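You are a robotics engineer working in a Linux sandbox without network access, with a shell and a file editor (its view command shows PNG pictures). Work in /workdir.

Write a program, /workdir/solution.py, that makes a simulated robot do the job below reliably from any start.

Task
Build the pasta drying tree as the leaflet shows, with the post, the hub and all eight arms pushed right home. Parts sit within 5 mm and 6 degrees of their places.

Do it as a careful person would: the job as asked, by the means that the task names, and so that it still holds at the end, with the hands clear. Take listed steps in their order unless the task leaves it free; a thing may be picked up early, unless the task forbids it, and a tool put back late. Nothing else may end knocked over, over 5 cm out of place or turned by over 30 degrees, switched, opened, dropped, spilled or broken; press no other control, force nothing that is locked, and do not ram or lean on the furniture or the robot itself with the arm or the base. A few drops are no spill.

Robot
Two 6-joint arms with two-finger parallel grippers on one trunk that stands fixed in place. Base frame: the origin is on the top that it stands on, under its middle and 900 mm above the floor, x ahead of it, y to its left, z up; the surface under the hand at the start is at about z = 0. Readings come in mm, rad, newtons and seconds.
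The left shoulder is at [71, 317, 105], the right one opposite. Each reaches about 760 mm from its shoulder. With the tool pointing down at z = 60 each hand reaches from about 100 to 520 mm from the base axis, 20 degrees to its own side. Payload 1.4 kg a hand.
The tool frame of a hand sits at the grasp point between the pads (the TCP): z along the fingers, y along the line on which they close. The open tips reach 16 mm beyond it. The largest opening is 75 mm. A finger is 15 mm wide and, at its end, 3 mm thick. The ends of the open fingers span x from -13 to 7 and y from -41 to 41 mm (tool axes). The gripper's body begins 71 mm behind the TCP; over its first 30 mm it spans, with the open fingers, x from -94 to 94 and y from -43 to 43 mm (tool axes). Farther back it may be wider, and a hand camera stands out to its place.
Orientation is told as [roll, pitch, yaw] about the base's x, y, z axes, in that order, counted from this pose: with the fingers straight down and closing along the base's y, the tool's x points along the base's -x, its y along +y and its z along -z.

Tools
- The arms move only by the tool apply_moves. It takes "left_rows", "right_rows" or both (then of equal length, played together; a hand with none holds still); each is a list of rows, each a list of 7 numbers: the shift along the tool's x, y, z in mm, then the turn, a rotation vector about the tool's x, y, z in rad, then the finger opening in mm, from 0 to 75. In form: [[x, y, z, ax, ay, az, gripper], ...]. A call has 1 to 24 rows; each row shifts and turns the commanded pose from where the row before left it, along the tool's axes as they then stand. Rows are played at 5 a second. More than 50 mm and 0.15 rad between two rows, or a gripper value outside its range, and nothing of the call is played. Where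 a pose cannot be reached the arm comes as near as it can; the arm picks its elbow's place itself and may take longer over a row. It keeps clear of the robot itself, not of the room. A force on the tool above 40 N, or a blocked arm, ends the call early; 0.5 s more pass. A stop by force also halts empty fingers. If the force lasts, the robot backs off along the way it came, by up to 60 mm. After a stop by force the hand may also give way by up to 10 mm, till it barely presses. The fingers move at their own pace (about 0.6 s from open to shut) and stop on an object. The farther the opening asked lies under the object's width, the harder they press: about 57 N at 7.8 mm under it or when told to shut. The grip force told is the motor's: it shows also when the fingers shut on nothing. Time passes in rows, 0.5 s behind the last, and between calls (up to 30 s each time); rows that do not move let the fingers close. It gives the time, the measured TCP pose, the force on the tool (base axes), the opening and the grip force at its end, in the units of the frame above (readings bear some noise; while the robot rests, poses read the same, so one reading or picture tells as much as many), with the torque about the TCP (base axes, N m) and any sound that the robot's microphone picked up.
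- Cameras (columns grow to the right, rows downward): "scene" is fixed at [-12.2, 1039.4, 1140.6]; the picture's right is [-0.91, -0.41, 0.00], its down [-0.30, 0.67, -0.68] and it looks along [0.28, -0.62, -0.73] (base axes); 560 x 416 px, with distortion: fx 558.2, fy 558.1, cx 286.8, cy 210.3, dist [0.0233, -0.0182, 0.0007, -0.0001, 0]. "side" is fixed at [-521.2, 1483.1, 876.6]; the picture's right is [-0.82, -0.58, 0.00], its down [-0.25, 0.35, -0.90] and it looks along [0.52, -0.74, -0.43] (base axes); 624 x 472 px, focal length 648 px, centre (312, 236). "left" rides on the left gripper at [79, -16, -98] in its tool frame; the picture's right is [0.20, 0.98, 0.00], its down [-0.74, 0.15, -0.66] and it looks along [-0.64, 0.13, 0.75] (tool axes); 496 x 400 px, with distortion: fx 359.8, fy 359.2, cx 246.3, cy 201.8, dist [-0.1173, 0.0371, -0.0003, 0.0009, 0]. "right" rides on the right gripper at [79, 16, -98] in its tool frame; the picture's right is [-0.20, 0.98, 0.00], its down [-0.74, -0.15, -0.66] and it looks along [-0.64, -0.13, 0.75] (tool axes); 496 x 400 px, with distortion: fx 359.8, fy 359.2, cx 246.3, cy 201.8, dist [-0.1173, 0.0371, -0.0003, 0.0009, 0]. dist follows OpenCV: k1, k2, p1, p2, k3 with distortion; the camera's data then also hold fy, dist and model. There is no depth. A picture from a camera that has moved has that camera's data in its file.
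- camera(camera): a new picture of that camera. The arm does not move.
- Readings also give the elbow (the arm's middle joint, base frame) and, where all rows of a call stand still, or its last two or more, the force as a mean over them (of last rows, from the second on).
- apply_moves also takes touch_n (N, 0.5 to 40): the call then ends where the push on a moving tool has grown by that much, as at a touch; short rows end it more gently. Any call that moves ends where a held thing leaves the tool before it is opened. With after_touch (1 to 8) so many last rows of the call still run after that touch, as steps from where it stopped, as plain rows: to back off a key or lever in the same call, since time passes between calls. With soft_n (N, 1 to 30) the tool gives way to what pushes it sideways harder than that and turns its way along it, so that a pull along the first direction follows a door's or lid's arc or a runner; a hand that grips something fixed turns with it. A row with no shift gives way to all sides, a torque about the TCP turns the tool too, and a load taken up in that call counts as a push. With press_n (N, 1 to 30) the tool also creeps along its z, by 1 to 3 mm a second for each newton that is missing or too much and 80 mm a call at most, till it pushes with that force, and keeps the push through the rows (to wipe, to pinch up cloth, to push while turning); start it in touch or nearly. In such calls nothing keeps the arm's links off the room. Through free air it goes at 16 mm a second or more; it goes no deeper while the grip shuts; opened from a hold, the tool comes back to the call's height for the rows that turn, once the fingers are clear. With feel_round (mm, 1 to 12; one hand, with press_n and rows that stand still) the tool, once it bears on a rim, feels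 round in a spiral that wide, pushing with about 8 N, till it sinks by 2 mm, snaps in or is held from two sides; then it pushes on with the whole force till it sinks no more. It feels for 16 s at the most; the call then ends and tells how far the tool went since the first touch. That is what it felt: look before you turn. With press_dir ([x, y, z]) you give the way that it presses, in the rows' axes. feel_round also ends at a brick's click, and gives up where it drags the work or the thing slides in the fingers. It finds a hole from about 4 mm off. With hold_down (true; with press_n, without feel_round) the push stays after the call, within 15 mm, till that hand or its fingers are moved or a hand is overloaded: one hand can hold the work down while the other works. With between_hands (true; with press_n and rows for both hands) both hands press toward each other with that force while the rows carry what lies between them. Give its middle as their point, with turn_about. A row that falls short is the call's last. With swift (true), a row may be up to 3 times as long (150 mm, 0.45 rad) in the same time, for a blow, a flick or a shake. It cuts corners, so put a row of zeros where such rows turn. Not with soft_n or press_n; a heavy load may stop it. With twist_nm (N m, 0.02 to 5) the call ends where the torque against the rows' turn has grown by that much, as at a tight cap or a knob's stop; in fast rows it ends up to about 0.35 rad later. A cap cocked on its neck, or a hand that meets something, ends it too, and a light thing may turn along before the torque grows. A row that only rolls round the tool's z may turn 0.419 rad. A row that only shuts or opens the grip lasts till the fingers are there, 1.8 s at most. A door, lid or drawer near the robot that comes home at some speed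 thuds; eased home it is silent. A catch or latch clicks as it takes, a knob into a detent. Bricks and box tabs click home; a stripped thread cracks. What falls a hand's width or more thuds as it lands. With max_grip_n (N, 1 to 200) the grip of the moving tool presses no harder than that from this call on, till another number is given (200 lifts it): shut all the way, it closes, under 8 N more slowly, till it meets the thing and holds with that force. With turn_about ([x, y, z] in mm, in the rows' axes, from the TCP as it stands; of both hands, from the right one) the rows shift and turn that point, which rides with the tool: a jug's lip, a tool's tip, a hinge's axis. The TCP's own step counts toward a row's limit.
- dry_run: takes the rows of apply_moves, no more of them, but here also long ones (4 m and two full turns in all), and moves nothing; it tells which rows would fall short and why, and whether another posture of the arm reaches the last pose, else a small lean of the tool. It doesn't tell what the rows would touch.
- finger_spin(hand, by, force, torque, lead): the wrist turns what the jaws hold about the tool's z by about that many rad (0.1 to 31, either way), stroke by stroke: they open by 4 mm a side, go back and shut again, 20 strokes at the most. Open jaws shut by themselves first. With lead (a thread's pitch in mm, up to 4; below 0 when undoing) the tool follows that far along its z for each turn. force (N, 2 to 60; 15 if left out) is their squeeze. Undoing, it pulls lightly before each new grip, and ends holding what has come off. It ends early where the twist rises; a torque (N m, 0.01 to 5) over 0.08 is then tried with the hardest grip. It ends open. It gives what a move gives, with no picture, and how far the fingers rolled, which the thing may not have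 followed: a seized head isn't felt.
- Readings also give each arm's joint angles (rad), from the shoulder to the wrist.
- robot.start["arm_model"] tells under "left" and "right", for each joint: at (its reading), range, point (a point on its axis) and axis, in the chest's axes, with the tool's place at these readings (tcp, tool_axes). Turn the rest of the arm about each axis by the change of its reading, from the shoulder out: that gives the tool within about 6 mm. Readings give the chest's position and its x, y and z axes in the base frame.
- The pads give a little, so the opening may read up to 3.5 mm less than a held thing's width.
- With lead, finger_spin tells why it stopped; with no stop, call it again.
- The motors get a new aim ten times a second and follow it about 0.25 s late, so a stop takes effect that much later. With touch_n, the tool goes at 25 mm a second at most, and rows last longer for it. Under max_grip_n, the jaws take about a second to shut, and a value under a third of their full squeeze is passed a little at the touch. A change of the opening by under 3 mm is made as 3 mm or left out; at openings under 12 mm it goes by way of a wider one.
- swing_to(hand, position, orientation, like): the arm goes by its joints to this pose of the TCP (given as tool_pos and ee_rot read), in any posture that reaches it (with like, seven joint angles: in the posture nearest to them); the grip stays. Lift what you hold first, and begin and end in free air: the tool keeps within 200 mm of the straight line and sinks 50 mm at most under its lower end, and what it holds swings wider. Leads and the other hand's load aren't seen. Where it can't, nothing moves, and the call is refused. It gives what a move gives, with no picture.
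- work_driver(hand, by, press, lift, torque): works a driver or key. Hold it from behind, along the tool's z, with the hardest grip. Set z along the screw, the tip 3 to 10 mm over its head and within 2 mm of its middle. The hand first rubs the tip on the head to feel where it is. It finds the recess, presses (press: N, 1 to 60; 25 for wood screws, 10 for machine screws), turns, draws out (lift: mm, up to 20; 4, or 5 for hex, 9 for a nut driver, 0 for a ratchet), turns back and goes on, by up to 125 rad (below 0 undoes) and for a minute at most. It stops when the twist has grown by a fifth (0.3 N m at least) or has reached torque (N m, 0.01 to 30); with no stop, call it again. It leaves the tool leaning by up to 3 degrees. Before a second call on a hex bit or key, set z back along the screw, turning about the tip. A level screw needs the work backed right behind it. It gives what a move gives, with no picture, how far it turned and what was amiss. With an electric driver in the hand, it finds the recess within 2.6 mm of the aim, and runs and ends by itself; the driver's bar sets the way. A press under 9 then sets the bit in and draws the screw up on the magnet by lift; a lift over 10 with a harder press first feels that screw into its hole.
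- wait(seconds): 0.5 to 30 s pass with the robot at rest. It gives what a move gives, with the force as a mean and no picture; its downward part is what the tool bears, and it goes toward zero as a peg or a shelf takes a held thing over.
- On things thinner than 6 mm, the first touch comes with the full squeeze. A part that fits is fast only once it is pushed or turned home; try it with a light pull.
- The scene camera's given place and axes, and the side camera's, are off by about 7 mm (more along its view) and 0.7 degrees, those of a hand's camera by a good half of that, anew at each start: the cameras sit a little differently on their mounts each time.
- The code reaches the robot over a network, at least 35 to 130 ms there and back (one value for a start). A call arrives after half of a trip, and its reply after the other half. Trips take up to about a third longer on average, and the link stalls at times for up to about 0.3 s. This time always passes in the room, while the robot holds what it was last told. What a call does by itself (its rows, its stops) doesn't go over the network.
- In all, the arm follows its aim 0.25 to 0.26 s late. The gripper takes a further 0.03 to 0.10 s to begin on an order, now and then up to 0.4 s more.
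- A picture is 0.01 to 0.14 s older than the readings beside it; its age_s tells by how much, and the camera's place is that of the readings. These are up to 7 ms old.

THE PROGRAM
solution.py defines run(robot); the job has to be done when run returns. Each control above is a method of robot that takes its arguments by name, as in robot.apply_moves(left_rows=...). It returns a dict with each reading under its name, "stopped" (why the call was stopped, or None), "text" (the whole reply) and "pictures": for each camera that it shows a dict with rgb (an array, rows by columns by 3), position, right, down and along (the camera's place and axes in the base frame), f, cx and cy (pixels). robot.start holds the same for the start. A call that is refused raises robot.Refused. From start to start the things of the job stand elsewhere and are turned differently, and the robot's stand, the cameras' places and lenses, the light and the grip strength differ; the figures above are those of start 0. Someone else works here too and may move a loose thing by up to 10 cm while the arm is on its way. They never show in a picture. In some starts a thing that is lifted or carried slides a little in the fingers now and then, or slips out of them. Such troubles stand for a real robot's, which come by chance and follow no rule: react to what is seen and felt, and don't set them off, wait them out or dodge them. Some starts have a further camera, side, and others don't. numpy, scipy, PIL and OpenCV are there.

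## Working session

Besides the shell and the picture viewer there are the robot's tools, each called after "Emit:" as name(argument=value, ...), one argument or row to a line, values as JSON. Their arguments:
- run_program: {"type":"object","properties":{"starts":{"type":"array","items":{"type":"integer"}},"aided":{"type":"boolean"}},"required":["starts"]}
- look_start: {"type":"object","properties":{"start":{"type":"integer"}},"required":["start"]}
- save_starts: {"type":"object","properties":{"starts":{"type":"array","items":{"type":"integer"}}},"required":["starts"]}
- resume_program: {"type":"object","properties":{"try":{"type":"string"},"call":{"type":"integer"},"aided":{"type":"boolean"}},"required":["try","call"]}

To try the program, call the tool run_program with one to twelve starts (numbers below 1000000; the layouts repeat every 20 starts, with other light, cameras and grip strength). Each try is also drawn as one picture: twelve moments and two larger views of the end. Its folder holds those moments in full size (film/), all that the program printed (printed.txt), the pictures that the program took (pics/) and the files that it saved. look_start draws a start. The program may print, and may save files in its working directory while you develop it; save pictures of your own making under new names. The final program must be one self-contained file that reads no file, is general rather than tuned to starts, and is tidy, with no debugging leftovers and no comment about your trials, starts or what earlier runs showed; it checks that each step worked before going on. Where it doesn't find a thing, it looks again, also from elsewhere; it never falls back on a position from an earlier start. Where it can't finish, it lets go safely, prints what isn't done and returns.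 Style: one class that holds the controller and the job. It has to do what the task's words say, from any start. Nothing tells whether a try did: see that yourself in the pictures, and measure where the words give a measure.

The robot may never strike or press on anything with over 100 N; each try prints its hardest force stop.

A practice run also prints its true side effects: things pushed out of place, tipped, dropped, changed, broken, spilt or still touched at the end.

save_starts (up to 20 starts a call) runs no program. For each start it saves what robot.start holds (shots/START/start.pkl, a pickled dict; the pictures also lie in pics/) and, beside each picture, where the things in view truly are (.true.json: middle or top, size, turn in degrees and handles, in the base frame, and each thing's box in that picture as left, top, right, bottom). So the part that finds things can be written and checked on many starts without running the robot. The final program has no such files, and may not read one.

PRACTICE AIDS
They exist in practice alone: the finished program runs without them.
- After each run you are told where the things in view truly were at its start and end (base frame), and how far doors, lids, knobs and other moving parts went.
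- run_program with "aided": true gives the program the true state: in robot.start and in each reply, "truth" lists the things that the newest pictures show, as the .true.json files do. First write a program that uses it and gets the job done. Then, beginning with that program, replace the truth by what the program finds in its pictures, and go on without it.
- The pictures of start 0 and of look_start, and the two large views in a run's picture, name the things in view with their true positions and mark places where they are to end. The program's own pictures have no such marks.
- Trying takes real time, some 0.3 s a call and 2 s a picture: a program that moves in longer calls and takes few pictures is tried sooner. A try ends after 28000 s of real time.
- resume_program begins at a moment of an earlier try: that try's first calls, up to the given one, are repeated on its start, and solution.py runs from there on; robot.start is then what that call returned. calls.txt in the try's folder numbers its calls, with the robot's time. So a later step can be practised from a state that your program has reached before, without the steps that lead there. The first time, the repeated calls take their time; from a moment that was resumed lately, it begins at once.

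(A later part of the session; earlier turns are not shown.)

```bash
cd /workdir && cat src/0_head.py src/1_kin.py
```

```text
"""Builds the pasta drying tree: post into foot, hub onto post, eight arms into the hub.

The arms' readings are some degrees off, so one Kalman filter holds the errors of both arms and
the poses of all parts, and fits the parts' outlines to every hand-camera picture. The tree is
too light to push against, so its arms (called rods here) go in as opposite pairs, one from each
hand, and the tree is turned by its knob between pairs. Lengths are in mm, angles in rad.
"""
from types import SimpleNamespace as Rec

import cv2
import numpy as np
from numpy import pi, radians
from numpy.linalg import inv, norm
from scipy.spatial.transform import Rotation

X, Y, Z = np.eye(3)


def pose(R=np.eye(3), p=(0, 0, 0)):
    """4 x 4 transform; like the helpers below it also takes stacks."""
    R, p = np.asarray(R, float), np.asarray(p, float)
    T = np.zeros(np.broadcast_shapes(R.shape[:-2], p.shape[:-1]) + (4, 4))
    T[..., :3, :3], T[..., :3, 3], T[..., 3, 3] = R, p, 1
    return T


def shift(p):
    return pose(p=p)


def spin(axis, angle):
    """Turn about X, Y or Z."""
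    k = int(np.argmax(axis))
    i, j = (k + 1) % 3, (k + 2) % 3
    T = np.zeros(np.shape(angle) + (4, 4))
    T[..., k, k] = T[..., 3, 3] = 1
    T[..., i, i] = T[..., j, j] = np.cos(angle)
    T[..., j, i], T[..., i, j] = np.sin(angle), -np.sin(angle)
    return T


def twist(v):
    """Transform from a shift and a rotation vector."""
    v = np.array(v, float)
    return pose(Rotation.from_rotvec(v[..., 3:]).as_matrix(), v[..., :3])


def untwist(T):
    return np.concatenate([T[..., :3, 3], Rotation.from_matrix(T[..., :3, :3]).as_rotvec()], -1)


def screw(T):
    """Maps a small twist in frame T to the same motion in the base frame."""
    R = T[:3, :3]
    return np.block([[R, np.cross(np.eye(3), T[:3, 3]) @ R], [np.zeros((3, 3)), R]])


def carry(T, points):
    return np.asarray(points, float) @ T[..., :3, :3].swapaxes(-1, -2) + T[..., None, :3, 3]


def unit(v):
    return v / (norm(v, axis=-1, keepdims=True) + 1e-12)


def wrap(angle, period=2 * pi):
    return (angle + period / 2) % period - period / 2


def beads(a, b, radius):
    """Spheres (x, y, z, radius) strung from a to b."""
    n = int(np.ceil(norm(np.subtract(b, a)) / max(1.1 * radius, 10))) + 1
    return np.c_[np.linspace(a, b, n), np.full(n, radius)]


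def ring(radius, z, n):
    a = np.arange(n) * 2 * pi / n
    return np.c_[radius * np.cos(a), radius * np.sin(a), np.full(n, z)]


def square(half, z):
    return np.array([[half, half, z], [-half, half, z], [-half, -half, z], [half, -half, z]])


def disc(radius, z0, z1, bevel, n=48):
    """Corners of a cylinder with rounded rims."""
    steps = [(bevel, 0), (0.3 * bevel, 0.3 * bevel), (0, bevel)]
    return np.vstack([ring(radius - a, z, n) for a, b in steps for z in (z0 + b, z1 - b)])


def bar(half, z0, z1, bevel):
    """Corners of a square bar with bevelled edges."""
    low = half - bevel
    return np.vstack([square(1, z + s * dz) * [a, b, 1] for z, s in ((z0, 1), (z1, -1))
                      for a, b, dz in ((low, low, 0), (half, low, bevel), (low, half, bevel))])


# The kit. Each part goes into its seat along its own -z.
BOARD = 8.0
FOOT_HEIGHT = 26.0
SHOULDER, TENON = 110.0, 20.0
HUB_RADIUS, HUB_HEIGHT, HOLE_LEVEL, HOLE_DEPTH = 39.8, 34.0, 17.0, 22.0
KNOB_LEVEL = 51.0
ROD_HALF = 85.0
HOLE_FRAMES = (spin(Z, np.arange(8) * pi / 4) @ shift([HUB_RADIUS, 0, HOLE_LEVEL])
               @ spin(Y, pi / 2))
KIT = {
    'foot': Rec(solids=[('wood', disc(80, 0, FOOT_HEIGHT, 1.3, 96))],
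                holes=[(shift(FOOT_HEIGHT * Z), square(8.6, -1.0))],
                hull=[(80, 0, FOOT_HEIGHT)], balls=None),
    'post': Rec(solids=[('wood', bar(12, -SHOULDER, SHOULDER, 0.8)),
                        ('wood', bar(8.2, SHOULDER, SHOULDER + TENON, 0.8)),
                        ('wood', bar(8.2, -SHOULDER - TENON, -SHOULDER, 0.8))],
                holes=[], hull=[(15, -130, 130)], balls=beads(-117 * Z, 117 * Z, 15)),
    'hub': Rec(solids=[('wood', disc(HUB_RADIUS, 0, HUB_HEIGHT, 2.2)),
                       ('red', disc(14.8, 43, 59.5, 2.8, 32)),
                       ('mask', disc(11, HUB_HEIGHT, 44, 0, 12))],
               holes=[(T, ring(6.6, -1.0, 16)) for T in HOLE_FRAMES],
               hull=[(HUB_RADIUS, 0, HUB_HEIGHT), (15, HUB_HEIGHT, 60)],
               balls=np.c_[ring(24, 17, 8), np.full(8, 19)]),
    'rod': Rec(solids=[('wood', disc(6, -ROD_HALF, ROD_HALF, 1.5, 24))],
               holes=[], hull=[(6, -ROD_HALF, ROD_HALF)], balls=beads(-80 * Z, 80 * Z, 7)),
}

# The robot.
JOINTS = [0, 1, 3, 4, 5, 6]
AXES = [Z, Y, Y, Y, Z, X]
DOWN = spin(Y, pi)
STIFFNESS = np.array([320, 320, 320, 20, 14, 10.0])  # N m / rad
LEVERS = np.array([400, 450, 350, 240, 170, 110.0])  # mm of hand travel per rad
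MASSES = [(1, 1.24, [132, 0, 0]), (2, 0.85, [126, 0, 0]), (3, 0.46, [52, 0, 30]),
          (4, 0.35, [25, 0, 0]), (6, 0.65, [-38, 0, -85])]  # frame, kg, centre
# Sections of a finger: x from, x to, inner and outer face (from the opening), z.
FINGER = [(-5.6, 6.5, 0.2, 3.0, 16), (-28.8, 6.8, 0.8, 7.6, -11.2), (-62, 7, 3.3, 23.5, -50),
          (-80, 8, 3.3, 26, -71)]
# Spread of an arm's errors. Per joint: offset, give per N m, play under gravity, play by the
# way it last moved, and a rest that changes with posture. Then base, camera mount, edge bias.
ARM_ERRORS = np.r_[radians([1.2, 1.2, 1.2, 2.2, 2.2, 2.2]),
                   radians([0.05, 0.08, 0.08, 0.6, 0.6, 0.6]), radians([0.2] * 6),
                   radians([0.05] * 6), radians([0.05, 0.05, 0.05, 0.12, 0.12, 0.12]),
                   [8] * 3, radians([0.6] * 3), 2.6, 2.6, 4.2, radians([0.25] * 3), 0.2]
DRIFT, BASE, MOUNT, BIAS = np.arange(24, 30), np.arange(30, 36), np.arange(36, 42), 42


class TreeBuilder:
    """The controller and the job."""

    def __init__(self, robot):
        self.robot = robot
        self.rng = np.random.default_rng(0)
        self.size = 0
        self.left, self.right = self.arms = [self.make_arm(name) for name in ('left', 'right')]
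        kinds = ['foot', 'post', 'hub'] + ['rod'] * 8
        self.parts = [Rec(name=f'{kind} {k}', kind=kind, slots=self.reserve(6), T=None, parent=None)
                      for k, kind in enumerate(kinds)]
        self.foot, self.post, self.hub, *self.rods = self.parts
        self.cov = np.zeros((self.size, self.size))
        for arm in self.arms:
            self.cov[arm.slots, arm.slots] = ARM_ERRORS ** 2
        self.bench = np.array([[0, -250], [470, 620.0]])  # corners of the area free of clutter
        self.note(robot.start)

    def reserve(self, n):
        """Indices of n new entries in the filter's state."""
        self.size += n
        return np.arange(self.size - n, self.size)

    # ---------------------------------------------------------------- kinematics

    def make_arm(self, name):
        """Link lengths, joint limits and collision spheres from the robot's own arm model."""
        start = self.robot.start
        model = {key: np.array(value) for key, value in start['arm_model'][name].items()}
        chest = pose(np.array(start['chest axes']).T, start['chest position'])
        point = carry(chest, model['point'][JOINTS])
        axis = unit(model['axis'][JOINTS] @ chest[:3, :3].T)
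        tool = chest @ twist(untwist(pose(model['tool_axes'].T, model['tcp'])))
        wrist = point[5] + axis[5] * ((point[4] - point[5]) @ axis[5])
        lengths = [norm((point[1] - point[0])[:2]), norm(point[2] - point[1]),
                   norm(point[3] - point[2]), norm(wrist - point[3]), 0]
        flange = spin(Y, pi / 2) @ shift((tool[:3, 3] - wrist) @ tool[:3, :3])
        links = [shift([*point[0][:2], point[1][2]])] + [shift(d * X) for d in lengths] + [flange]
        arm = Rec(name=name, kind='hand', links=links, slots=self.reserve(len(ARM_ERRORS)),
                  errors=np.zeros(len(ARM_ERRORS)), way=np.zeros(6), load=np.zeros(6),
                  trim=np.zeros(6), grip=75.0, held=None)
        q = self.solve(arm, tool)
        frames = self.chain(arm, q)
        sign = np.sign([frames[k][:3, :3] @ AXES[k] @ axis[k] for k in range(6)])
        arm.limits = np.sort(q + sign * (model['range'][JOINTS].T - model['at'][JOINTS]), 0)
        arm.limits[0, 2] = radians(8)  # the elbow stays bent one way
        upper, fore, hand = lengths[1:4]
        knee = [14, 0, 58]
        arm.balls = [beads([0, 0, -85], [15, 0, 0], 45), beads(40 * X, upper * X, 38),
                     np.vstack([beads(0 * X, knee, 42), beads(knee, fore * X, 34)]),
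                     np.vstack([beads(-12 * Y, 12 * Y, 36), beads(35 * X, hand * X, 36),
                                beads([hand, 0, 45], [hand, 0, 62], 37)])]
        reading = self.reading(start, name)
        arm.lens = inv(reading) @ self.camera_pose(start['pictures'][name])
        arm.q = arm.goal = arm.sent = self.solve(arm, reading)
        return arm

    @staticmethod
    def reading(reply, name):
        turn = Rotation.from_euler('xyz', reply[name + '_ee_rot']).as_matrix()
        return pose(turn, reply[name + '_tool_pos']) @ DOWN

    @staticmethod
    def camera_pose(picture):
        axes = np.array([picture['right'], picture['down'], picture['along']]).T
        return twist(untwist(pose(axes, picture['position'])))

    @staticmethod
    def chain(arm, q, T=np.eye(4)):
        """Frames of the six links and the tool of a flawless arm."""
        frames = []
        for k in range(6):
            T = T @ arm.links[k] @ spin(AXES[k], q[..., k])
            frames.append(T)
        return frames + [T @ arm.links[6]]

    @staticmethod
    def solve(arm, T):
        """Joint angles of a flawless arm; out of reach, the elbow comes out straight."""
        wrist = T @ inv(arm.links[6])
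        x, y, z = np.moveaxis(wrist[..., :3, 3] - arm.links[0][:3, 3], -1, 0)
        azimuth = np.arctan2(y, x)
        R = spin(Z, -azimuth) @ wrist
        yaw, pitch = np.arcsin(R[..., 1, 0].clip(-1, 1)), np.arctan2(-R[..., 2, 0], R[..., 0, 0])
        offset, upper, fore, hand = (link[0, 3] for link in arm.links[1:5])
        r, z = np.hypot(x, y) - offset - hand * np.cos(pitch), z + hand * np.sin(pitch)
        bend = np.arccos(np.clip((r * r + z * z - upper ** 2 - fore ** 2) / (2 * upper * fore), -1, 1))
        lift = -np.arctan2(z, r) - np.arctan2(fore * np.sin(bend), upper + fore * np.cos(bend))
        R = spin(Z, -yaw) @ spin(Y, -pitch) @ R
        roll = np.arctan2(R[..., 2, 1], R[..., 1, 1])
        return np.stack([azimuth, lift, bend, pitch - lift - bend, yaw, roll], -1)

    @staticmethod
    def torques(frames, point, force):
        """Joint torques (N m) from a force at a point."""
        return np.stack([(np.cross(point - F[..., :3, 3], force) * (F[..., :3, :3] @ a)).sum(-1)
                         for F, a in zip(frames, AXES)], -1) / 1000

    def error_terms(self, arm, q):
        """What the five kinds of joint error are multiplied by."""
        frames = self.chain(arm, q)
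        torque = arm.load + sum(
            self.torques(frames, carry(frames[k], [centre])[..., 0, :], -9.81 * mass * Z)
            * (np.arange(6) <= k) for k, mass, centre in MASSES)
        return np.stack(np.broadcast_arrays(1.0, torque, np.tanh(torque / 0.05), arm.way, 1.0), -2)

    def joint_errors(self, arm, q):
        return (self.error_terms(arm, q) * arm.errors[:30].reshape(5, 6)).sum(-2)

    @staticmethod
    def base(arm):
        return arm.links[0] @ twist(arm.errors[BASE]) @ inv(arm.links[0])

    def frames(self, arm, q):
        """Where the links and the tool truly are at the reading q."""
        return self.chain(arm, q + self.joint_errors(arm, q), self.base(arm))

    def aim(self, arm, T):
        """The reading at which the tool truly is at T."""
        q = self.solve(arm, inv(self.base(arm)) @ T)
        return q - self.joint_errors(arm, q - self.joint_errors(arm, q))

    @staticmethod
    def slack(arm, q):
        """Angle left to the nearest joint limit."""
        return np.minimum(q - arm.limits[0], arm.limits[1] - q).min(-1)

    # ---------------------------------------------------------------- the filter

    def where(self, thing):
        """Pose of a hand or a part. A part's T is relative to the hand or part that bears it."""
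        if thing is None:
            return np.eye(4)
        if thing.kind == 'hand':
            return self.frames(thing, thing.q)[6]
        return self.where(thing.parent) @ thing.T

    def eye(self, arm):
        return self.where(arm) @ self.mount(arm)

    @staticmethod
    def mount(arm):
        return arm.lens @ twist(arm.errors[MOUNT])

    def motion(self, thing):
        """How a hand or part moves with each entry of the state (6 x size)."""
        if thing is not None and thing.kind != 'hand':
            G = self.motion(thing.parent)
            G[:, thing.slots] += screw(self.where(thing))
            return G
        G = np.zeros((6, self.size))
        if thing is not None:
            joints = np.array([screw(F)[:, 3:] @ a for F, a in zip(self.frames(thing, thing.q), AXES)])
            G[:, thing.slots[:30]] = np.tile(joints.T, 5) * self.error_terms(thing, thing.q).ravel()
            G[:, thing.slots[BASE]] = screw(thing.links[0])
        return G

    def nudge(self, step):
        for arm in self.arms:
            arm.errors = arm.errors + step[arm.slots]
        for part in self.known():
            part.T = part.T @ twist(step[part.slots])

    def known(self):
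        return [part for part in self.parts if part.T is not None]

    def put(self, part, parent, T, mm, degrees):
        """Starts a part afresh at T on its parent, with this spread along and about its axes."""
        part.parent, part.T = parent, T
        self.cov[part.slots] = self.cov[:, part.slots] = 0
        self.loosen(part, mm, degrees)

    def loosen(self, part, mm, degrees, about=np.eye(4)):
        """Allows for the part having moved, along and about the axes of a frame on it."""
        spread = screw(about) * np.r_[np.ones(3) * mm, np.ones(3) * radians(degrees)]
        self.cov[np.ix_(part.slots, part.slots)] += spread @ spread.T

    def note(self, reply):
        """Takes in new readings. An arm that has moved forgets its posture-bound error."""
        self.reply = reply
        for arm in self.arms:
            q = self.solve(arm, self.reading(reply, arm.name))
            keep = np.exp(-norm(q - arm.q) / 0.8)
            slots = arm.slots[DRIFT]
            self.cov[slots] *= keep
            self.cov[:, slots] *= keep
            self.cov[slots, slots] += (1 - keep ** 2) * ARM_ERRORS[DRIFT] ** 2
            arm.errors[DRIFT] *= keep
            arm.way = np.clip(arm.way + (q - arm.q) / radians(0.15), -1, 1)
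            arm.q, arm.width = q, reply[arm.name + '_gripper_width']
```

```bash
cd /workdir && cat src/2_vis.py
```

```text
    # ---------------------------------------------------------------- vision

    @staticmethod
    def shot(arm, picture):
        image = picture['rgb'].astype(np.float32)
        return Rec(arm=arm, image=image, holes=True, size=np.array(image.shape[1::-1]), f=picture['f'],
                   focal=np.array([picture['f'], picture.get('fy', picture['f'])]),
                   centre=np.array([picture['cx'], picture['cy']]),
                   dist=picture.get('dist', np.zeros(5)))

    @staticmethod
    def pixels(shot, points):
        """Pixels of points in the camera's frame."""
        x, y = np.moveaxis(points[..., :2] / np.maximum(points[..., 2:], 1), -1, 0)
        k1, k2, p1, p2, k3 = shot.dist
        r = np.minimum(x * x + y * y, 1.5)
        gain = 1 + r * (k1 + r * (k2 + r * k3))
        return shot.centre + shot.focal * np.stack([x * gain + 2 * p1 * x * y + p2 * (r + 2 * x * x),
                                                    y * gain + 2 * p2 * x * y + p1 * (r + 2 * y * y)], -1)

    @staticmethod
    def colours(shot, pixels):
        u, v = np.moveaxis(pixels.astype(np.float32), -1, 0)
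        return cv2.remap(shot.image, u.copy(), v.copy(), cv2.INTER_LINEAR, borderMode=cv2.BORDER_REPLICATE)

    @staticmethod
    def likeness(kind, colours):
        """A measure that is higher on that kind of surface than around it."""
        red, green, blue = np.moveaxis(colours, -1, 0)
        if kind == 'wood':
            return 3 * (red - (green + blue) / 2) / (red + green + blue + 60)
        if kind == 'red':
            return 3 * (red - green) / (red + green + blue + 60)
        return -0.5 * np.log(colours.max(-1) + 30)

    @staticmethod
    def finger_solids(width):
        """Three convex pieces for each finger, and the gripper's body."""
        solids = [np.array([[x, side * (width / 2 + y), z] for x0, x1, y0, y1, z in FINGER[k:k + 2]
                            for x, y in ((x0, y0), (x1, y0), (x1, y1), (x0, (y0 + y1) / 2 - 1.4))])
                  for side in (-1, 1) for k in range(3)]
        return solids + [np.vstack([square(1, z) * [54, 66, 1] - 40 * X for z in (-56, -90)])]

    @staticmethod
    def hull(points):
        """The outline of a convex solid in the camera's frame, as far as it is in front."""
        front, back = points[points[:, 2] >= 15], points[points[:, 2] < 15]
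        if len(front) < 3:
            return None
        if len(back):
            way = unit(back.mean(0) - front.mean(0))
            front = np.vstack([front, front + way * (15 - front[:, 2:]) / way[2]])
        flat = (1000 * front[:, :2] / front[:, 2:]).astype(np.float32)
        return front[cv2.convexHull(flat, returnPoints=False)[:, 0]]

    @staticmethod
    def beyond(outline, points):
        """How far (rad) points are seen outside an outline."""
        sides = unit(np.cross(np.roll(outline, -1, 0), outline))
        return (unit(points) @ sides.T).max(1)

    @staticmethod
    def trace(outline, step):
        """Points along an outline, evenly spaced as seen, and the outline's direction there."""
        ahead = np.roll(outline, -1, 0)
        lengths = norm(unit(ahead) - unit(outline), axis=1)
        ends = np.cumsum(lengths)
        at = np.arange(step / 2, ends[-1], step)
        k = np.searchsorted(ends, at)
        t = 1 - (ends[k] - at) / lengths[k]
        a, b = norm(outline[k], axis=1), norm(ahead[k], axis=1)
        t = t * a / (t * a + (1 - t) * b)
        return outline[k] + t[:, None] * (ahead - outline)[k], unit(ahead - outline)[k]

    def outlines(self, shot):
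        """Outlines of the own fingers and of all parts and their holes, in the camera's frame."""
        arm = shot.arm
        view, found = inv(self.eye(arm)), []
        for k, solid in enumerate(self.finger_solids(arm.width)):
            kind = 'finger' if k in (0, 1, 3, 4) else 'mask'
            found.append((arm, kind, self.hull(carry(inv(self.mount(arm)), solid))))
        for part in self.known():
            T = view @ self.where(part)
            found += [(part, kind, self.hull(carry(T, solid))) for kind, solid in KIT[part.kind].solids]
            for face, rim in KIT[part.kind].holes:
                face = T @ face
                if shot.holes and face[2, 3] > 40 and unit(face[:3, 3]) @ face[:3, 2] < -0.4:
                    found.append((part, 'hole', self.hull(carry(face, rim))))
        return [Rec(owner=owner, kind=kind, line=line) for owner, kind, line in found
                if line is not None and len(line) > 2]

    def in_view(self, shot, points):
        """Which points lie in the picture and not behind a robot arm."""
        pixels = self.pixels(shot, points)
        seen = (points[:, 2] > 20) & (pixels > 4).all(1) & (pixels < shot.size - 5).all(1)
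        for arm in self.arms:
            links = self.balls(arm, arm.q, held=False)
            balls = np.vstack(links[:2] if arm is shot.arm else links)
            centres = carry(inv(self.eye(shot.arm)), balls[:, :3])
            along = np.clip(unit(points[seen]) @ centres.T, 0, norm(points[seen], axis=1)[:, None])
            apart = (centres ** 2).sum(1) + along ** 2 - 2 * along * (unit(points[seen]) @ centres.T)
            seen[seen] = (apart > (balls[:, 3] + 1) ** 2).all(1)
        return seen

    def edges(self, shot, things):
        """Visible edge points of these things, each with how it shifts across the edge."""
        arm, outlines = shot.arm, self.outlines(shot)
        eye, eye_motion, edges = self.eye(arm), self.motion(arm), []
        eye_motion[:, arm.slots[MOUNT]] = screw(eye)
        for shape in outlines:
            if shape.kind == 'mask' or shape.owner not in things:
                continue
            points, ways = self.trace(shape.line, (2.5 if shape.kind == 'hole' else 4) / shot.f)
            seen = self.in_view(shot, points)
            for other in outlines:
                if other is not shape and seen.any() and self.may_hide(other, shape):
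                    margin = 5 if other.owner is arm and shape.owner is not arm else 2.5
                    seen[seen] = self.beyond(other.line, points[seen]) > margin / shot.f
            if not seen.any():
                continue
            points, ways = points[seen], ways[seen]
            pixels = self.pixels(shot, points)
            slopes = np.stack([(self.pixels(shot, points + 0.01 * a) - pixels) / 0.01 for a in (X, Y, Z)], -1)
            normals = unit(np.einsum('nij,nj->ni', slopes, ways))[:, ::-1] * [1, -1]
            push = np.einsum('ni,nij->nj', normals, slopes) @ eye[:3, :3].T
            J = np.c_[push, np.cross(carry(eye, points), push)] @ (self.motion(shape.owner) - eye_motion)
            bias = shape.kind in ('wood', 'red')
            J[:, arm.slots[BIAS]] = bias
            noise = np.hypot(0.3, (0.4 if shape.kind == 'hole' else 0.12) * shot.f / points[:, 2])
            edges.append(Rec(owner=shape.owner, kind=shape.kind, normals=normals, J=J, noise=noise,
                             pixels=pixels + normals * bias * arm.errors[BIAS]))
        return edges

    @staticmethod
    def may_hide(other, shape):
        """Whether an edge is of no use where it overlaps this other outline."""
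        if other.kind == 'hole':
            return False
        if shape.kind == 'finger':
            return other.owner is shape.owner
        if shape.kind in ('hole', 'red'):
            return other.owner is not shape.owner and (
                other.owner.kind != 'foot' and (other.owner.kind, shape.owner.kind) != ('post', 'hub'))
        return True

    def profiles(self, shot, edge, reach):
        """Colours across an edge at half-pixel steps, and how like an edge each step is."""
        steps = np.arange(-2 * reach - 5, 2 * reach + 6) / 2
        across = edge.pixels[:, None] + steps[:, None] * edge.normals[:, None]
        aside = (edge.normals[:, ::-1] * [1, -1])[:, None]
        colours = sum(self.colours(shot, across + k * aside) for k in (-1, 0, 1)) / 3
        like = self.likeness(edge.kind, colours)
        return colours, like[:, 3:-7] - like[:, 7:-3]

    def locate_edge(self, shot, edge, reach):
        """Sets how far out each point's edge is in the picture, and whether there is one."""
        colours, response = self.profiles(shot, edge, reach)
        steps = np.arange(-2 * reach, 2 * reach + 1) / 2
        best = (response * np.exp(-0.5 * (steps / reach) ** 2)).argmax(1)
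        rows = np.arange(len(best))
        window = colours[rows[:, None], best[:, None] + np.arange(11)]
        inner, outer = window[:, :2].mean(1), window[:, -2:].mean(1)
        change = inner - outer
        share = np.einsum('nkc,nc->nk', window[:, 2:-2] - outer[:, None], change)
        share /= (change ** 2).sum(1)[:, None] + 1e-6
        edge.offset = steps[best] - 1.75 + 0.5 * share.clip(-0.1, 1.1).sum(1)
        edge.found = (response[rows, best] > 0.09) & (norm(change, axis=1) > 22)
        edge.wooden = self.likeness('wood', colours[:, [0, -1]]) > 0.1

    def lock_on(self, shot, edges):
        """The likeliest change of state that lays uncertain edges on those of the picture."""
        J = np.vstack([edge.J for edge in edges])
        values, vectors = np.linalg.eigh(self.cov)
        root = vectors * np.sqrt(values.clip(0))
        U, S, Vt = np.linalg.svd(J @ root, full_matrices=False)
        moves, reach = (U * S)[:, :8], 45
        spread = norm(moves, axis=1).max()
        if spread < 2:
            return np.zeros(self.size)
        response = np.vstack([self.profiles(shot, edge, reach)[1] for edge in edges]).clip(0, 0.25)
        mean, scatter = np.zeros(moves.shape[1]), 1.3 * np.eye(moves.shape[1])
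        for blur in np.geomspace(max(spread / 3, 2), 1.5, 5):
            smooth = cv2.dilate(response.astype(np.float32), np.ones((1, int(blur) * 2 + 1)))
            smooth = cv2.GaussianBlur(smooth, (0, 1), blur)
            draws = mean + self.rng.normal(size=(1500, len(mean))) @ scatter
            draws[0] = mean
            index = np.rint(2 * (draws @ moves.T + reach)).astype(int).clip(0, 4 * reach)
            score = smooth[np.arange(len(J)), index].sum(1) - 0.15 * (draws ** 2).sum(1)
            elite = draws[np.argsort(-score)[:30]]
            mean, scatter = elite[0], np.linalg.cholesky(np.cov(elite.T) + 1e-4 * np.eye(len(mean))).T
        return root @ (mean @ Vt[:len(mean)])

    def align(self, shot, things, search):
        """Moves the state until the things' edges match. Gives the edges and the new covariance."""
        total, cov = np.zeros(self.size), self.cov
        edges = self.edges(shot, things)
        if search and edges:
            total = self.lock_on(shot, edges)
            self.nudge(total)
        for reach in (9, 6, 4, 3, 3):
            edges = self.edges(shot, things)
            if not edges:
                break
            for edge in edges:
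                self.locate_edge(shot, edge, reach)
            J, offset, noise = (np.concatenate([getattr(edge, key) for edge in edges])
                                for key in ('J', 'offset', 'noise'))
            trust = np.concatenate([edge.found / (3 + edge.found.sum() / 25) for edge in edges])
            step = np.zeros(self.size)
            for width in np.geomspace(reach / 2, max(0.7, reach / 6), 3):
                weight = trust / (noise * (1 + ((offset - J @ step) / np.hypot(width, noise)) ** 2)) ** 2
                info = J.T @ (J * weight[:, None])
                cov = np.linalg.solve(np.eye(self.size) + self.cov @ info, self.cov)
                step = cov @ (J.T @ (weight * offset) + info @ total) - total
            self.nudge(step)
            total += step
        return edges, (cov + cov.T) / 2

    def snapshot(self):
        return self.cov.copy(), [arm.errors for arm in self.arms], [part.T for part in self.parts]

    def restore(self, snapshot):
        self.cov = snapshot[0].copy()
        for arm, errors in zip(self.arms, snapshot[1]):
            arm.errors = errors
        for part, T in zip(self.parts, snapshot[2]):
            part.T = T

    def fit(self, shot, things, search=True, strict=False):
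        """Updates the filter from a picture. Gives the things that it confirms and refutes."""
        before, things, refuted = self.snapshot(), list(things), []
        while True:
            edges, cov = self.align(shot, things, search)
            support = np.array([self.support(thing, edges, strict) for thing in things])
            if not (support < (0.8 if strict else 0.55)).any():
                self.cov = cov
                return [thing for thing, share in zip(things, support) if share > 0], refuted
            refuted.append(things.pop(np.nanargmin(support)))
            self.restore(before)

    @staticmethod
    def support(thing, edges, strict):
        """The share of a thing's outline that is there, leaving out wood seen against wood.
        A bar's sides fit anywhere along it, so its ends count apart."""
        hits, counts = np.zeros(2), np.zeros(2)
        for edge in (edge for edge in edges if edge.owner is thing):
            hit = edge.found & (abs(edge.offset) < 0.8 + edge.noise)
            counted = hit | ~edge.wooden.all(1) if edge.kind == 'wood' else hit
            end = abs(edge.J[:, thing.slots[2]]) > 0.25 if thing.kind in ('post', 'rod') else hit
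            hits += hit.sum(), (hit & end).sum()
            counts += counted.sum(), (counted & end).sum()
        if counts[0] < (30 if strict else 12):
            return np.nan
        if hits[1] < 2 and (strict or counts[1] > 5):
            return 0
        return hits[0] / counts[0]

    def best_pose(self, shot, part, poses):
        """Of poses with the same outline, takes the one whose holes the picture shows best."""
        scores = []
        for part.T in poses:
            rims = [self.profiles(shot, edge, 2)[1].max(1).clip(0, 0.25)
                    for edge in self.edges(shot, [part]) if edge.kind == 'hole']
            scores.append(np.concatenate(rims + [np.zeros(10)]).mean())
        part.T = poses[np.argmax(scores)]
        return max(scores) - min(scores)

    def top_view(self, shot, level, kind):
        """The picture laid flat at a height, 2 mm a cell: +1 on that kind of surface, -1 on
        its ground, 0 where it is hidden or shows a known part. Also gives the place of cell (0, 0)."""
        grid = np.stack(np.broadcast_arrays(np.arange(40, 700, 2.0), np.arange(-560, 900, 2.0)[:, None],
                                            level), -1)
        points = carry(inv(self.eye(shot.arm)), grid)
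        coarse = points[1::3, 1::3]
        free = self.in_view(shot, coarse.reshape(-1, 3)).reshape(coarse.shape[:2])
        free = np.pad(np.kron(free, np.ones((3, 3), bool)), (0, 2))[:len(grid), :grid.shape[1]]
        for shape in self.outlines(shot):
            if shape.kind != 'hole':
                free[free] = self.beyond(shape.line, points[free]) > 3 / shot.f
        like = self.likeness(kind, self.colours(shot, self.pixels(shot, points)))
        if kind == 'wood':
            flat = free * (np.clip(10 * like - 0.5, 0, 1) + np.clip(10 * like + 0.7, -1, 0))
        else:
            flat = free * np.clip(10 * like - 5.5, -1, 1)
        x, y, w, h = cv2.boundingRect(free.astype(np.uint8))
        return flat[y:y + max(h, 1), x:x + max(w, 1)].astype(np.float32), grid[y, x]

    def spot_round(self, shot, level, kind, radius):
        """The best guess, if any, for the middle of a disc at this height."""
        flat, corner = self.top_view(shot, level, kind)
        r = 2 * np.hypot(*np.mgrid[-60:61, -60:61]) / radius
        core, rim = (cv2.filter2D(flat, -1, mask / mask.sum(), borderType=cv2.BORDER_CONSTANT)
                     for mask in (r < 0.9, (r > 1.1) & (r < 1.1 + 16 / radius)))
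        score = (core - rim) * (core > 0.55) * (rim < -0.35)
        row, column = np.unravel_index(score.argmax(), score.shape)
        return [corner + [2 * column, 2 * row, 0]] if score.max() > 0 else []

    def spot_bars(self, shot, level, length, width):
        """Guesses for the poses of bars that lie at this height, best first."""
        flat, corner = self.top_view(shot, level, 'wood')
        size, middle = int(np.hypot(*flat.shape)) + 60, (np.array(flat.shape[::-1]) - 1) / 2
        guesses = []
        for yaw in np.arange(0, pi, radians(2.5)):
            back = 1.0 * spin(Z, yaw)[:2, :3]
            back[:, 2] = middle - back[:, :2].sum(1) * size / 2
            turned = cv2.warpAffine(flat, back, (size, size), flags=cv2.INTER_LINEAR | cv2.WARP_INVERSE_MAP)
            strip, tip = cv2.blur(turned, (length // 4 * 2 - 1, 3)), cv2.blur(turned, (5, 3))
            aside, ahead = int(0.4 * width + 2), length // 4 + 3
            flanks = -np.maximum(np.roll(strip, aside, 0), np.roll(strip, -aside, 0))
            ends = sum(np.roll(tip, k * (ahead - 7), 1) - np.roll(tip, k * ahead, 1) for k in (-1, 1))
            score = (np.minimum(strip, flanks) + 0.1 * ends) * (ends > 1) * (flanks > 0.3) * (strip > 0.45)
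            for row, column in np.argwhere((score > 0) & (score == cv2.dilate(score, np.ones((15, 41))))):
                centre = corner + np.r_[2 * back @ [column, row, 1], 0]
                guesses.append((score[row, column], shift(centre) @ spin(Z, yaw) @ spin(Y, pi / 2)))
        best = []
        for _, T in sorted(guesses, key=lambda guess: -guess[0]):
            if all(norm(carry(inv(other), [T[:3, 3]])[0] / [99, 20, length / 2]) > 1 for other in best):
                best.append(T)
        return best

    def discover(self, shot):
        """Searches a picture for the parts whose place isn't known."""
        for kind in KIT:
            missing = [part for part in self.parts if part.kind == kind and part.T is None]
            if not missing:
                continue
            if kind == 'foot':
                guesses = [shift(p - 20 * Z) for p in self.spot_round(shot, BOARD + 20, 'wood', 80)]
            elif kind == 'hub':
                guesses = [shift(p - KNOB_LEVEL * Z)
                           for p in self.spot_round(shot, BOARD + KNOB_LEVEL, 'red', 15)]
            else:
                guesses = self.spot_bars(shot, BOARD + 12, *((260, 24) if kind == 'post' else (170, 12)))
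            for T in guesses:
                if missing and self.adopt(shot, missing[0], T):
                    missing.pop(0)

    def adopt(self, shot, part, T):
        """Tries a guess for a part that lies loose, and keeps it if the picture bears it out."""
        before = self.snapshot()
        height, tilt = (0.5, 0.15) if part.kind == 'foot' else (6, 2)
        self.put(part, None, T, 0, 0)
        self.loosen(part, [25, 25, height], [tilt, tilt, 8], about=pose(T[:3, :3].T))
        shot.holes = False
        good = part in self.fit(shot, [part], search=False, strict=True)[0]
        shot.holes = True
        if good and part.kind in ('foot', 'hub'):
            period = pi / 2 if part.kind == 'foot' else pi / 4
            good = self.best_pose(shot, part, part.T @ spin(Z, np.arange(-8, 8) / 16 * period)) > 0.03
            good = good and part in self.fit(shot, [part], search=False)[0]
        if not good:
            self.restore(before)
        return good

    def look(self, arm):
        """Takes a picture, updates all that it shows, and gives the parts that it confirms."""
        shot = self.shot(arm, self.robot.camera(camera=arm.name)['pictures'][arm.name])
        seen, refuted = self.fit(shot, self.known())
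        for part in refuted:
            if part.parent is None and part is not self.post.parent:
                part.T = None
        missing = [part for part in self.parts if part.T is None]
        self.discover(shot)
        return seen + [part for part in missing if part.T is not None]
```

```bash
cd /workdir && cat src/3_move.py src/4_job.py dev/dbg.py dev/mk.sh tmp/t1.py
```

```text
    # ---------------------------------------------------------------- planning

    @staticmethod
    def hand_balls(arm, width):
        side = -1 if arm.name == 'left' else 1
        balls = [beads([-44, 0, -180], [-44, 0, -110], 31), [[86, 17 * side, -106, 17]],
                 beads([-10, 3 * side, -118], [70, 15 * side, -108], 8)]
        balls += [beads([-78, y, -86], [-8, y, -86], 19) for y in (-27, 0, 27)]
        finger = np.vstack([[[0, 1.5, 11, 5.5], [1, 2.5, 2, 6], [-11, 2, 2, 5.5], [-1, 4, -10, 8],
                             [-20, 3, -10, 7], [-4, 7, -24, 11], [-29, 5, -24, 10]],
                            beads([-46, 9, -43], [-6, 11, -43], 13),
                            beads([-66, 13, -62], [-5, 13, -60], 15)])
        return np.vstack(balls + [(finger + [0, width / 2, 0, 0]) * [1, s, 1, 1] for s in (-1, 1)])

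    def balls(self, arm, q, held=True, width=None):
        """Spheres round the base, upper arm, forearm, wrist and hand, with what the hand holds."""
        frames = self.frames(arm, q)
        hand = self.hand_balls(arm, arm.width if width is None else width)
        if held and arm.held:
            load = KIT[arm.held.kind].balls
            hand = np.vstack([hand, np.c_[carry(arm.held.T, load[:, :3]), load[:, 3]]])
        return [np.concatenate([carry(T, B[:, :3]), np.broadcast_to(B[:, 3:], T.shape[:-2] + (len(B), 1))], -1)
                for T, B in zip(frames[:4] + frames[6:], arm.balls + [hand])]

    @staticmethod
    def between(balls, others):
        """Smallest gap between two sets of spheres."""
        a, b = balls[..., :3], others[..., :3]
        squares = (a * a).sum(-1)[..., None] + (b * b).sum(-1)[..., None, :] - 2 * a @ b.swapaxes(-1, -2)
        return (np.sqrt(squares.clip(0)) - balls[..., 3:] - others[..., None, :, 3]).min((-1, -2))

    def part_gap(self, balls, ignore=()):
        """Smallest gap between spheres and the parts that no hand holds."""
        gap = np.full(balls.shape[:-2], 99.0)
        for part in self.known():
            if part not in ignore and part.parent not in self.arms:
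                x, y, z = np.moveaxis(carry(inv(self.where(part)), balls[..., :3]), -1, 0)
                for radius, z0, z1 in KIT[part.kind].hull:
                    out, over = np.hypot(x, y) - radius, np.maximum(z0 - z, z - z1)
                    apart = np.hypot(out.clip(0), over.clip(0)) + np.maximum(out, over).clip(None, 0)
                    gap = np.minimum(gap, (apart - balls[..., 3]).min(-1))
        return gap

    def room_gap(self, balls):
        """Smallest gap to the board, the robot's mast and the clutter round the bench area."""
        x, y, z, radius = np.moveaxis(balls, -1, 0)
        (_, y0), (x1, y1) = self.bench
        sides = np.maximum.reduce([np.minimum(y - y0, y1 - y), z - 200, 180 - x])
        front = np.maximum(x1 - x, z - 280)
        mast = np.hypot((x - 20).clip(0), y) - 50
        return (np.minimum.reduce([sides, front, mast, np.where(radius < 7.5, z + 10, z) - BOARD]) - radius).min(-1)

    def clearance(self, arm, q, ignore=(), width=None, alone=False):
        """Smallest gap between the arm at q and anything else."""
        base, upper, *outer = self.balls(arm, q, width=width)
        moving = np.concatenate(outer, -2)
        gaps = [self.room_gap(moving), self.part_gap(np.concatenate([upper, moving], -2), ignore),
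                self.between(np.concatenate(outer[1:], -2), np.concatenate([base, upper], -2)) - 5]
        if not alone:
            other = self.other(arm)
            gaps.append(self.between(moving, np.vstack(self.balls(other, other.q))) - 10)
        return np.minimum.reduce(gaps)

    def other(self, arm):
        return self.left if arm is self.right else self.right

    def margin(self, arm, tools, **options):
        """For rows of tool poses: the least room, in mm or in degrees to a joint limit."""
        q = self.aim(arm, tools)
        room = np.degrees(self.slack(arm, q)).min(-1)
        near = np.flatnonzero(room > 0)
        for k in np.array_split(near, 1 + len(near) * q.shape[1] // 150) if len(near) else ():
            room[k] = np.minimum(room[k], self.clearance(arm, q[k], **options).min(-1))
        return room

    def route(self, arm, goal):
        """A clear path of joint angles to the goal, by growing a random tree from either end."""
        ends = np.array([arm.goal, goal])
        room = self.clearance(arm, ends)

        def clear(a, b):
            q = np.linspace(a, b, int(norm((b - a) * LEVERS) / 14) + 2)
            away = norm((q[:, None] - ends) * LEVERS, axis=-1)
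            return (self.clearance(arm, q) > np.minimum((room - 2 + away / 12).min(1), 22)).all()

        trees = [[[end]] for end in ends]
        path = list(ends) if clear(*ends) else None
        for k in range(0 if path else 1500):
            target = ends[0] + self.rng.random() * (goal - ends[0]) + self.rng.normal(size=6) * (0.25 + k / 500)
            target = target.clip(arm.limits[0] + 0.07, arm.limits[1] - 0.07)
            grown, facing = (min(tree, key=lambda branch: norm((branch[-1] - target) * LEVERS))
                             for tree in (trees[k % 2], trees[1 - k % 2]))
            way = target - grown[-1]
            node = grown[-1] + way * min(1, self.rng.uniform(40, 220) / norm(way * LEVERS))
            if clear(grown[-1], node):
                trees[k % 2].append(grown + [node])
                if clear(node, facing[-1]):
                    path = (grown + [node] + facing[::-1])[::-1 if k % 2 else 1]
                    break
        if path is None:
            raise RuntimeError(f'no clear way for the {arm.name} arm')
        short = [0]
        while short[-1] < len(path) - 1:
            short.append(next(k for k in range(len(path) - 1, short[-1], -1)
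                              if k == short[-1] + 1 or clear(path[short[-1]], path[k])))
        return [path[k] for k in short[1:]]

    def viewpoint(self, arm, point, distance, way, ignore=()):
        """Joint angles from which the camera sees a point, looking about along the given way."""
        point = np.asarray(point, float)
        heading = np.arctan2(*(point - arm.links[0][:3, 3])[1::-1])
        yaw, pitch, roll, column, row, far = self.rng.uniform(
            [-1.7, -0.3, -2.2, -0.25, -0.36, 0.85], [1.7, 1.9, 2.2, 0.25, -0.22, 1.2], (6000, 6)).T
        eyes = spin(Z, heading + yaw) @ spin(Y, -pitch) @ DOWN @ spin(Z, roll) @ self.mount(arm)
        rays = np.einsum('nij,nj->ni', eyes[:, :3, :3], unit(np.c_[column, row, np.ones(len(row))]))
        eyes[:, :3, 3] = point - distance * far[:, None] * rays
        q = self.aim(arm, eyes @ inv(self.mount(arm)))
        cost = np.arccos(rays @ unit(np.asarray(way, float))) + norm((q - arm.q) * LEVERS, axis=1) / 2000
        order = [k for k in np.argsort(cost) if self.slack(arm, q[k]) > 0.08][:900]
        other = np.vstack(self.balls(self.other(arm), self.other(arm).q, held=False))
        for batch in (order[k:k + 60] for k in range(0, len(order), 60)):
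            sight = np.linspace(eyes[batch, :3, 3], point - 30 * rays[batch], 14, axis=1)
            sight = np.concatenate([sight, np.full(sight.shape[:2] + (1,), 10)], -1)
            good = ((self.clearance(arm, q[batch]) > 22) & (self.between(sight, other) > 0)
                    & (self.part_gap(sight, ignore) > -4))
            if good.any():
                return q[batch[good.argmax()]]
        return None

    # ---------------------------------------------------------------- moving

    def play(self, paths, **options):
        """Sends (arm, joint commands) pairs of equal length as rows."""
        for k in range(0, len(paths[0][1]), 24):
            rows = {}
            for arm, path in paths:
                tools = self.chain(arm, np.vstack([arm.sent, path[k:k + 24]]))[6]
                steps = untwist(inv(tools[:-1]) @ tools[1:])
                rows[arm.name + '_rows'] = np.c_[steps, np.full(len(steps), arm.grip)].tolist()
                arm.sent = path[k:k + 24][-1]
            reply = self.robot.apply_moves(**rows, **options)
            self.note(reply)
            if reply['stopped'] or any('out of reach' in key for key in reply):
                for arm, _ in paths:
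                    arm.sent = arm.goal = arm.q
                    arm.trim, arm.load = np.zeros(6), np.zeros(6)
                raise RuntimeError(f"the move was stopped: {reply['stopped'] or 'out of reach'}")

    def follow(self, routes, pace=28.0, rest=1, **options):
        """Moves arms along (arm, joint waypoints) pairs together, at about pace mm a row."""
        curves = []
        for arm, waypoints in routes:
            arm.goal = waypoints[-1]
            bend = arm.trim - arm.load / STIFFNESS
            nodes = np.vstack([arm.sent, np.clip(np.add(waypoints, bend), *arm.limits + [[0.004], [-0.004]])])
            fine = np.vstack([nodes[:1]] + [np.linspace(a, b, 21)[1:] for a, b in zip(nodes, nodes[1:])])
            tools = self.chain(arm, fine)[6]
            steps = untwist(inv(tools[:-1]) @ tools[1:])
            cost = np.maximum(norm(steps[:, :3], axis=1), 230 * norm(steps[:, 3:], axis=1)) + 1e-6
            curves.append((np.r_[0, np.cumsum(cost)], fine))
        count = int(max(length[-1] for length, _ in curves) / pace) + 1
        at = np.r_[np.arange(1, count + 1) / count, np.ones(rest)]
        self.play([(arm, np.array([np.interp(at * length[-1], length, column) for column in fine.T]).T)
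                   for (arm, _), (length, fine) in zip(routes, curves)], **options)

    def go(self, arm, goal):
        """Takes a clear way to these joint angles."""
        arm.trim = np.zeros(6)
        self.follow([(arm, self.route(arm, goal))], rest=2)

    def straight(self, arm, T):
        """Joint waypoints of the straight line to the tool pose T."""
        start = self.frames(arm, arm.goal)[6]
        q = self.aim(arm, start @ twist(np.linspace(0, 1, 9)[1:, None] * untwist(inv(start) @ T)))
        if self.slack(arm, q).min() < 0:
            raise RuntimeError(f'the {arm.name} arm is at a joint limit')
        return q

    def slide(self, arm, T, pace=12.0, **options):
        self.follow([(arm, self.straight(arm, T))], pace, **options)

    def fingers(self, arms, opening):
        for arm in arms:
            arm.grip = float(opening)
        self.play([(arm, np.tile(arm.sent, (4, 1))) for arm in arms])

    def view(self, arm, point, distance, way, ignore=()):
        """Looks at a point from a good place. Gives the parts that the picture confirms."""
        q = self.viewpoint(arm, point, distance, way, ignore)
        if q is None:
            return []
        self.go(arm, q)
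        return self.look(arm)

    # ---------------------------------------------------------------- the job

    def survey(self):
        """Finds the parts, and with them the errors of both arms."""
        for arm in self.arms:
            self.fit(self.shot(arm, self.robot.start['pictures'][arm.name]), [arm])
        for arm in self.arms:
            self.slide(arm, shift([-30, -np.sign(arm.links[0][1, 3]) * 30, 20]) @ self.where(arm), 25)
        for arm, ys in ((self.left, (520, 380, 200)), (self.right, (-120, 20, 150))):
            for y in ys:
                self.view(arm, [390, y, BOARD], 290, [0.5, 0, -1])
            self.park(arm)

    def park(self, arm):
        side = np.sign(arm.links[0][1, 3])
        self.go(arm, np.radians([25 * side, -120, 105, 75, 0, 0]))


def run(robot):
    TreeBuilder(robot).build()
"""Development harness: logs calls, draws overlays, saves checkpoints."""
import sys, pickle, time, copy, os, traceback
import numpy as np, cv2
sys.path.insert(0,'/workdir/dev')
import main
from main import *
np.set_printoptions(suppress=True, precision=2, linewidth=200)
class Proxy:
    def __init__(s, robot): s._r=robot; s.log=[('start',{},robot.start)]; s.start=robot.start; s.Refused=robot.Refused
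    def __getattr__(s, name):
        f=getattr(s._r,name)
        def call(**kw):
            r=f(**kw); s.log.append((name,kw,r))
            extra={k:v for k,v in r.items() if not k.startswith(('left_','right_','chest')) and k not in ('stopped','text','pictures','truth','time_s','taken')}
            if r.get('stopped') or extra: print('   !',len(s.log)-1,r.get('stopped'),extra)
            return r
        return call
def overlay(b, shot, sc=2):
    im=cv2.resize(shot.image[:,:,::-1].astype(np.uint8),None,fx=sc,fy=sc,interpolation=cv2.INTER_CUBIC)
    for e in b.edges(shot,b.known()+[shot.arm]):
        b.locate_edge(shot,e,3); hit=e.found&(abs(e.offset)<0.8+e.noise)
        for p,h in zip((e.pixels+.5)*sc-.5,hit): cv2.circle(im,tuple(np.round(p).astype(int)),1,(255,0,0) if h else (0,0,255),-1)
    return im
def state(b):
    return {k:v for k,v in b.__dict__.items() if k not in('robot','reply','last')}
class Dev(TreeBuilder):
    def __init__(s, robot, ckpt=None):
        os.makedirs('ov',exist_ok=True); os.makedirs('st',exist_ok=True)
        p=Proxy(robot); s.base_call=0
        if ckpt:
            s.__dict__.update(pickle.load(open(ckpt,'rb'))); s.robot=p; s.base_call=int(os.path.basename(ckpt)[:4]); s.reply=robot.start
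        else: super().__init__(p)
    @property
    def n(s): return len(s.robot.log)-1+s.base_call
    def mark(s,tag=''):
        pickle.dump(state(s),open('st/%04d%s.pkl'%(s.n,tag),'wb'))
        if tag: print('== mark',s.n,tag,'t',s.reply.get('time_s'))
    def shot(s,arm,pic):
        s.last=TreeBuilder.shot(arm,pic); return s.last
    def look(s,arm,*a,**k):
        s.mark(); t=time.process_time()
        before=s.eye(arm); P=[None if p.T is None else inv(before)@s.where(p) for p in s.parts]
        seen=super().look(arm,*a,**k); e=s.eye(arm)
        d=[(p.name.replace(' ',''),'new' if T is None else round(float(norm((inv(e)@s.where(p)-T)[:3,3])),1)) for p,T in zip(s.parts,P) if p in seen]
        lost=[p.name for p,T in zip(s.parts,P) if T is not None and p.T is None]
        print('look',s.n,arm.name[0],' '.join('%s:%s'%x for x in d),'LOST %s'%lost if lost else '','%.1fs'%(time.process_time()-t))
        cv2.imwrite('ov/%04d.jpg'%s.n,overlay(s,s.last),[1,88])
        return seen
    def dump(s):
        for p in s.known():
            T=s.where(p); G=s.motion(p); C=inv(screw(T))@G; sd=np.sqrt(np.diag(C@s.cov@C.T))*[1,1,1,57.3,57.3,57.3]
            print('  ',p.name,T[:3,3],'z',T[:3,2],'x',T[:3,0],'sd',sd)
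        for a in s.arms:
            print('  ',a.name,np.degrees(a.errors[:30]).reshape(5,6).round(2).tolist(),a.errors[30:]*np.r_[1,1,1,57.3,57.3,57.3,1,1,1,57.3,57.3,57.3,1])
    def save(s): pickle.dump(s.robot.log,open('log.pkl','wb'))
def guard(f):
    def run(robot):
        box=[]
        try: f(robot,box)
        except Exception: traceback.print_exc(file=sys.stdout)
        finally:
            if box: box[0].save()
    return run
cat /workdir/src/[0-9]_*.py > /workdir/dev/main.py
import sys; sys.path.insert(0,'/workdir/dev')
from dbg import *
import os; os.chdir('/workdir/tmp')
class Replay:
    Refused=Exception
    def __init__(s,log): s.log=log; s.start=log[0][2]
    def camera(s,camera): return s.cur
log=pickle.load(open(f'/workdir/runs/{sys.argv[1]}/log.pkl','rb'))
R=Replay(log); b=Dev(R)
for arm in b.arms: print(b.fit(b.shot(arm,R.start['pictures'][arm.name]),[arm])[1], arm.errors[MOUNT])
k=0
for name,kw,r in log[1:]:
    if name=='camera' and kw['camera'] in('left','right'):
        R.cur=r; b.look(getattr(b,kw['camera'])); k+=1
        if k>=int(sys.argv[2]): break
    elif 'left_tool_pos' in r: b.note(r)
b.dump()
```

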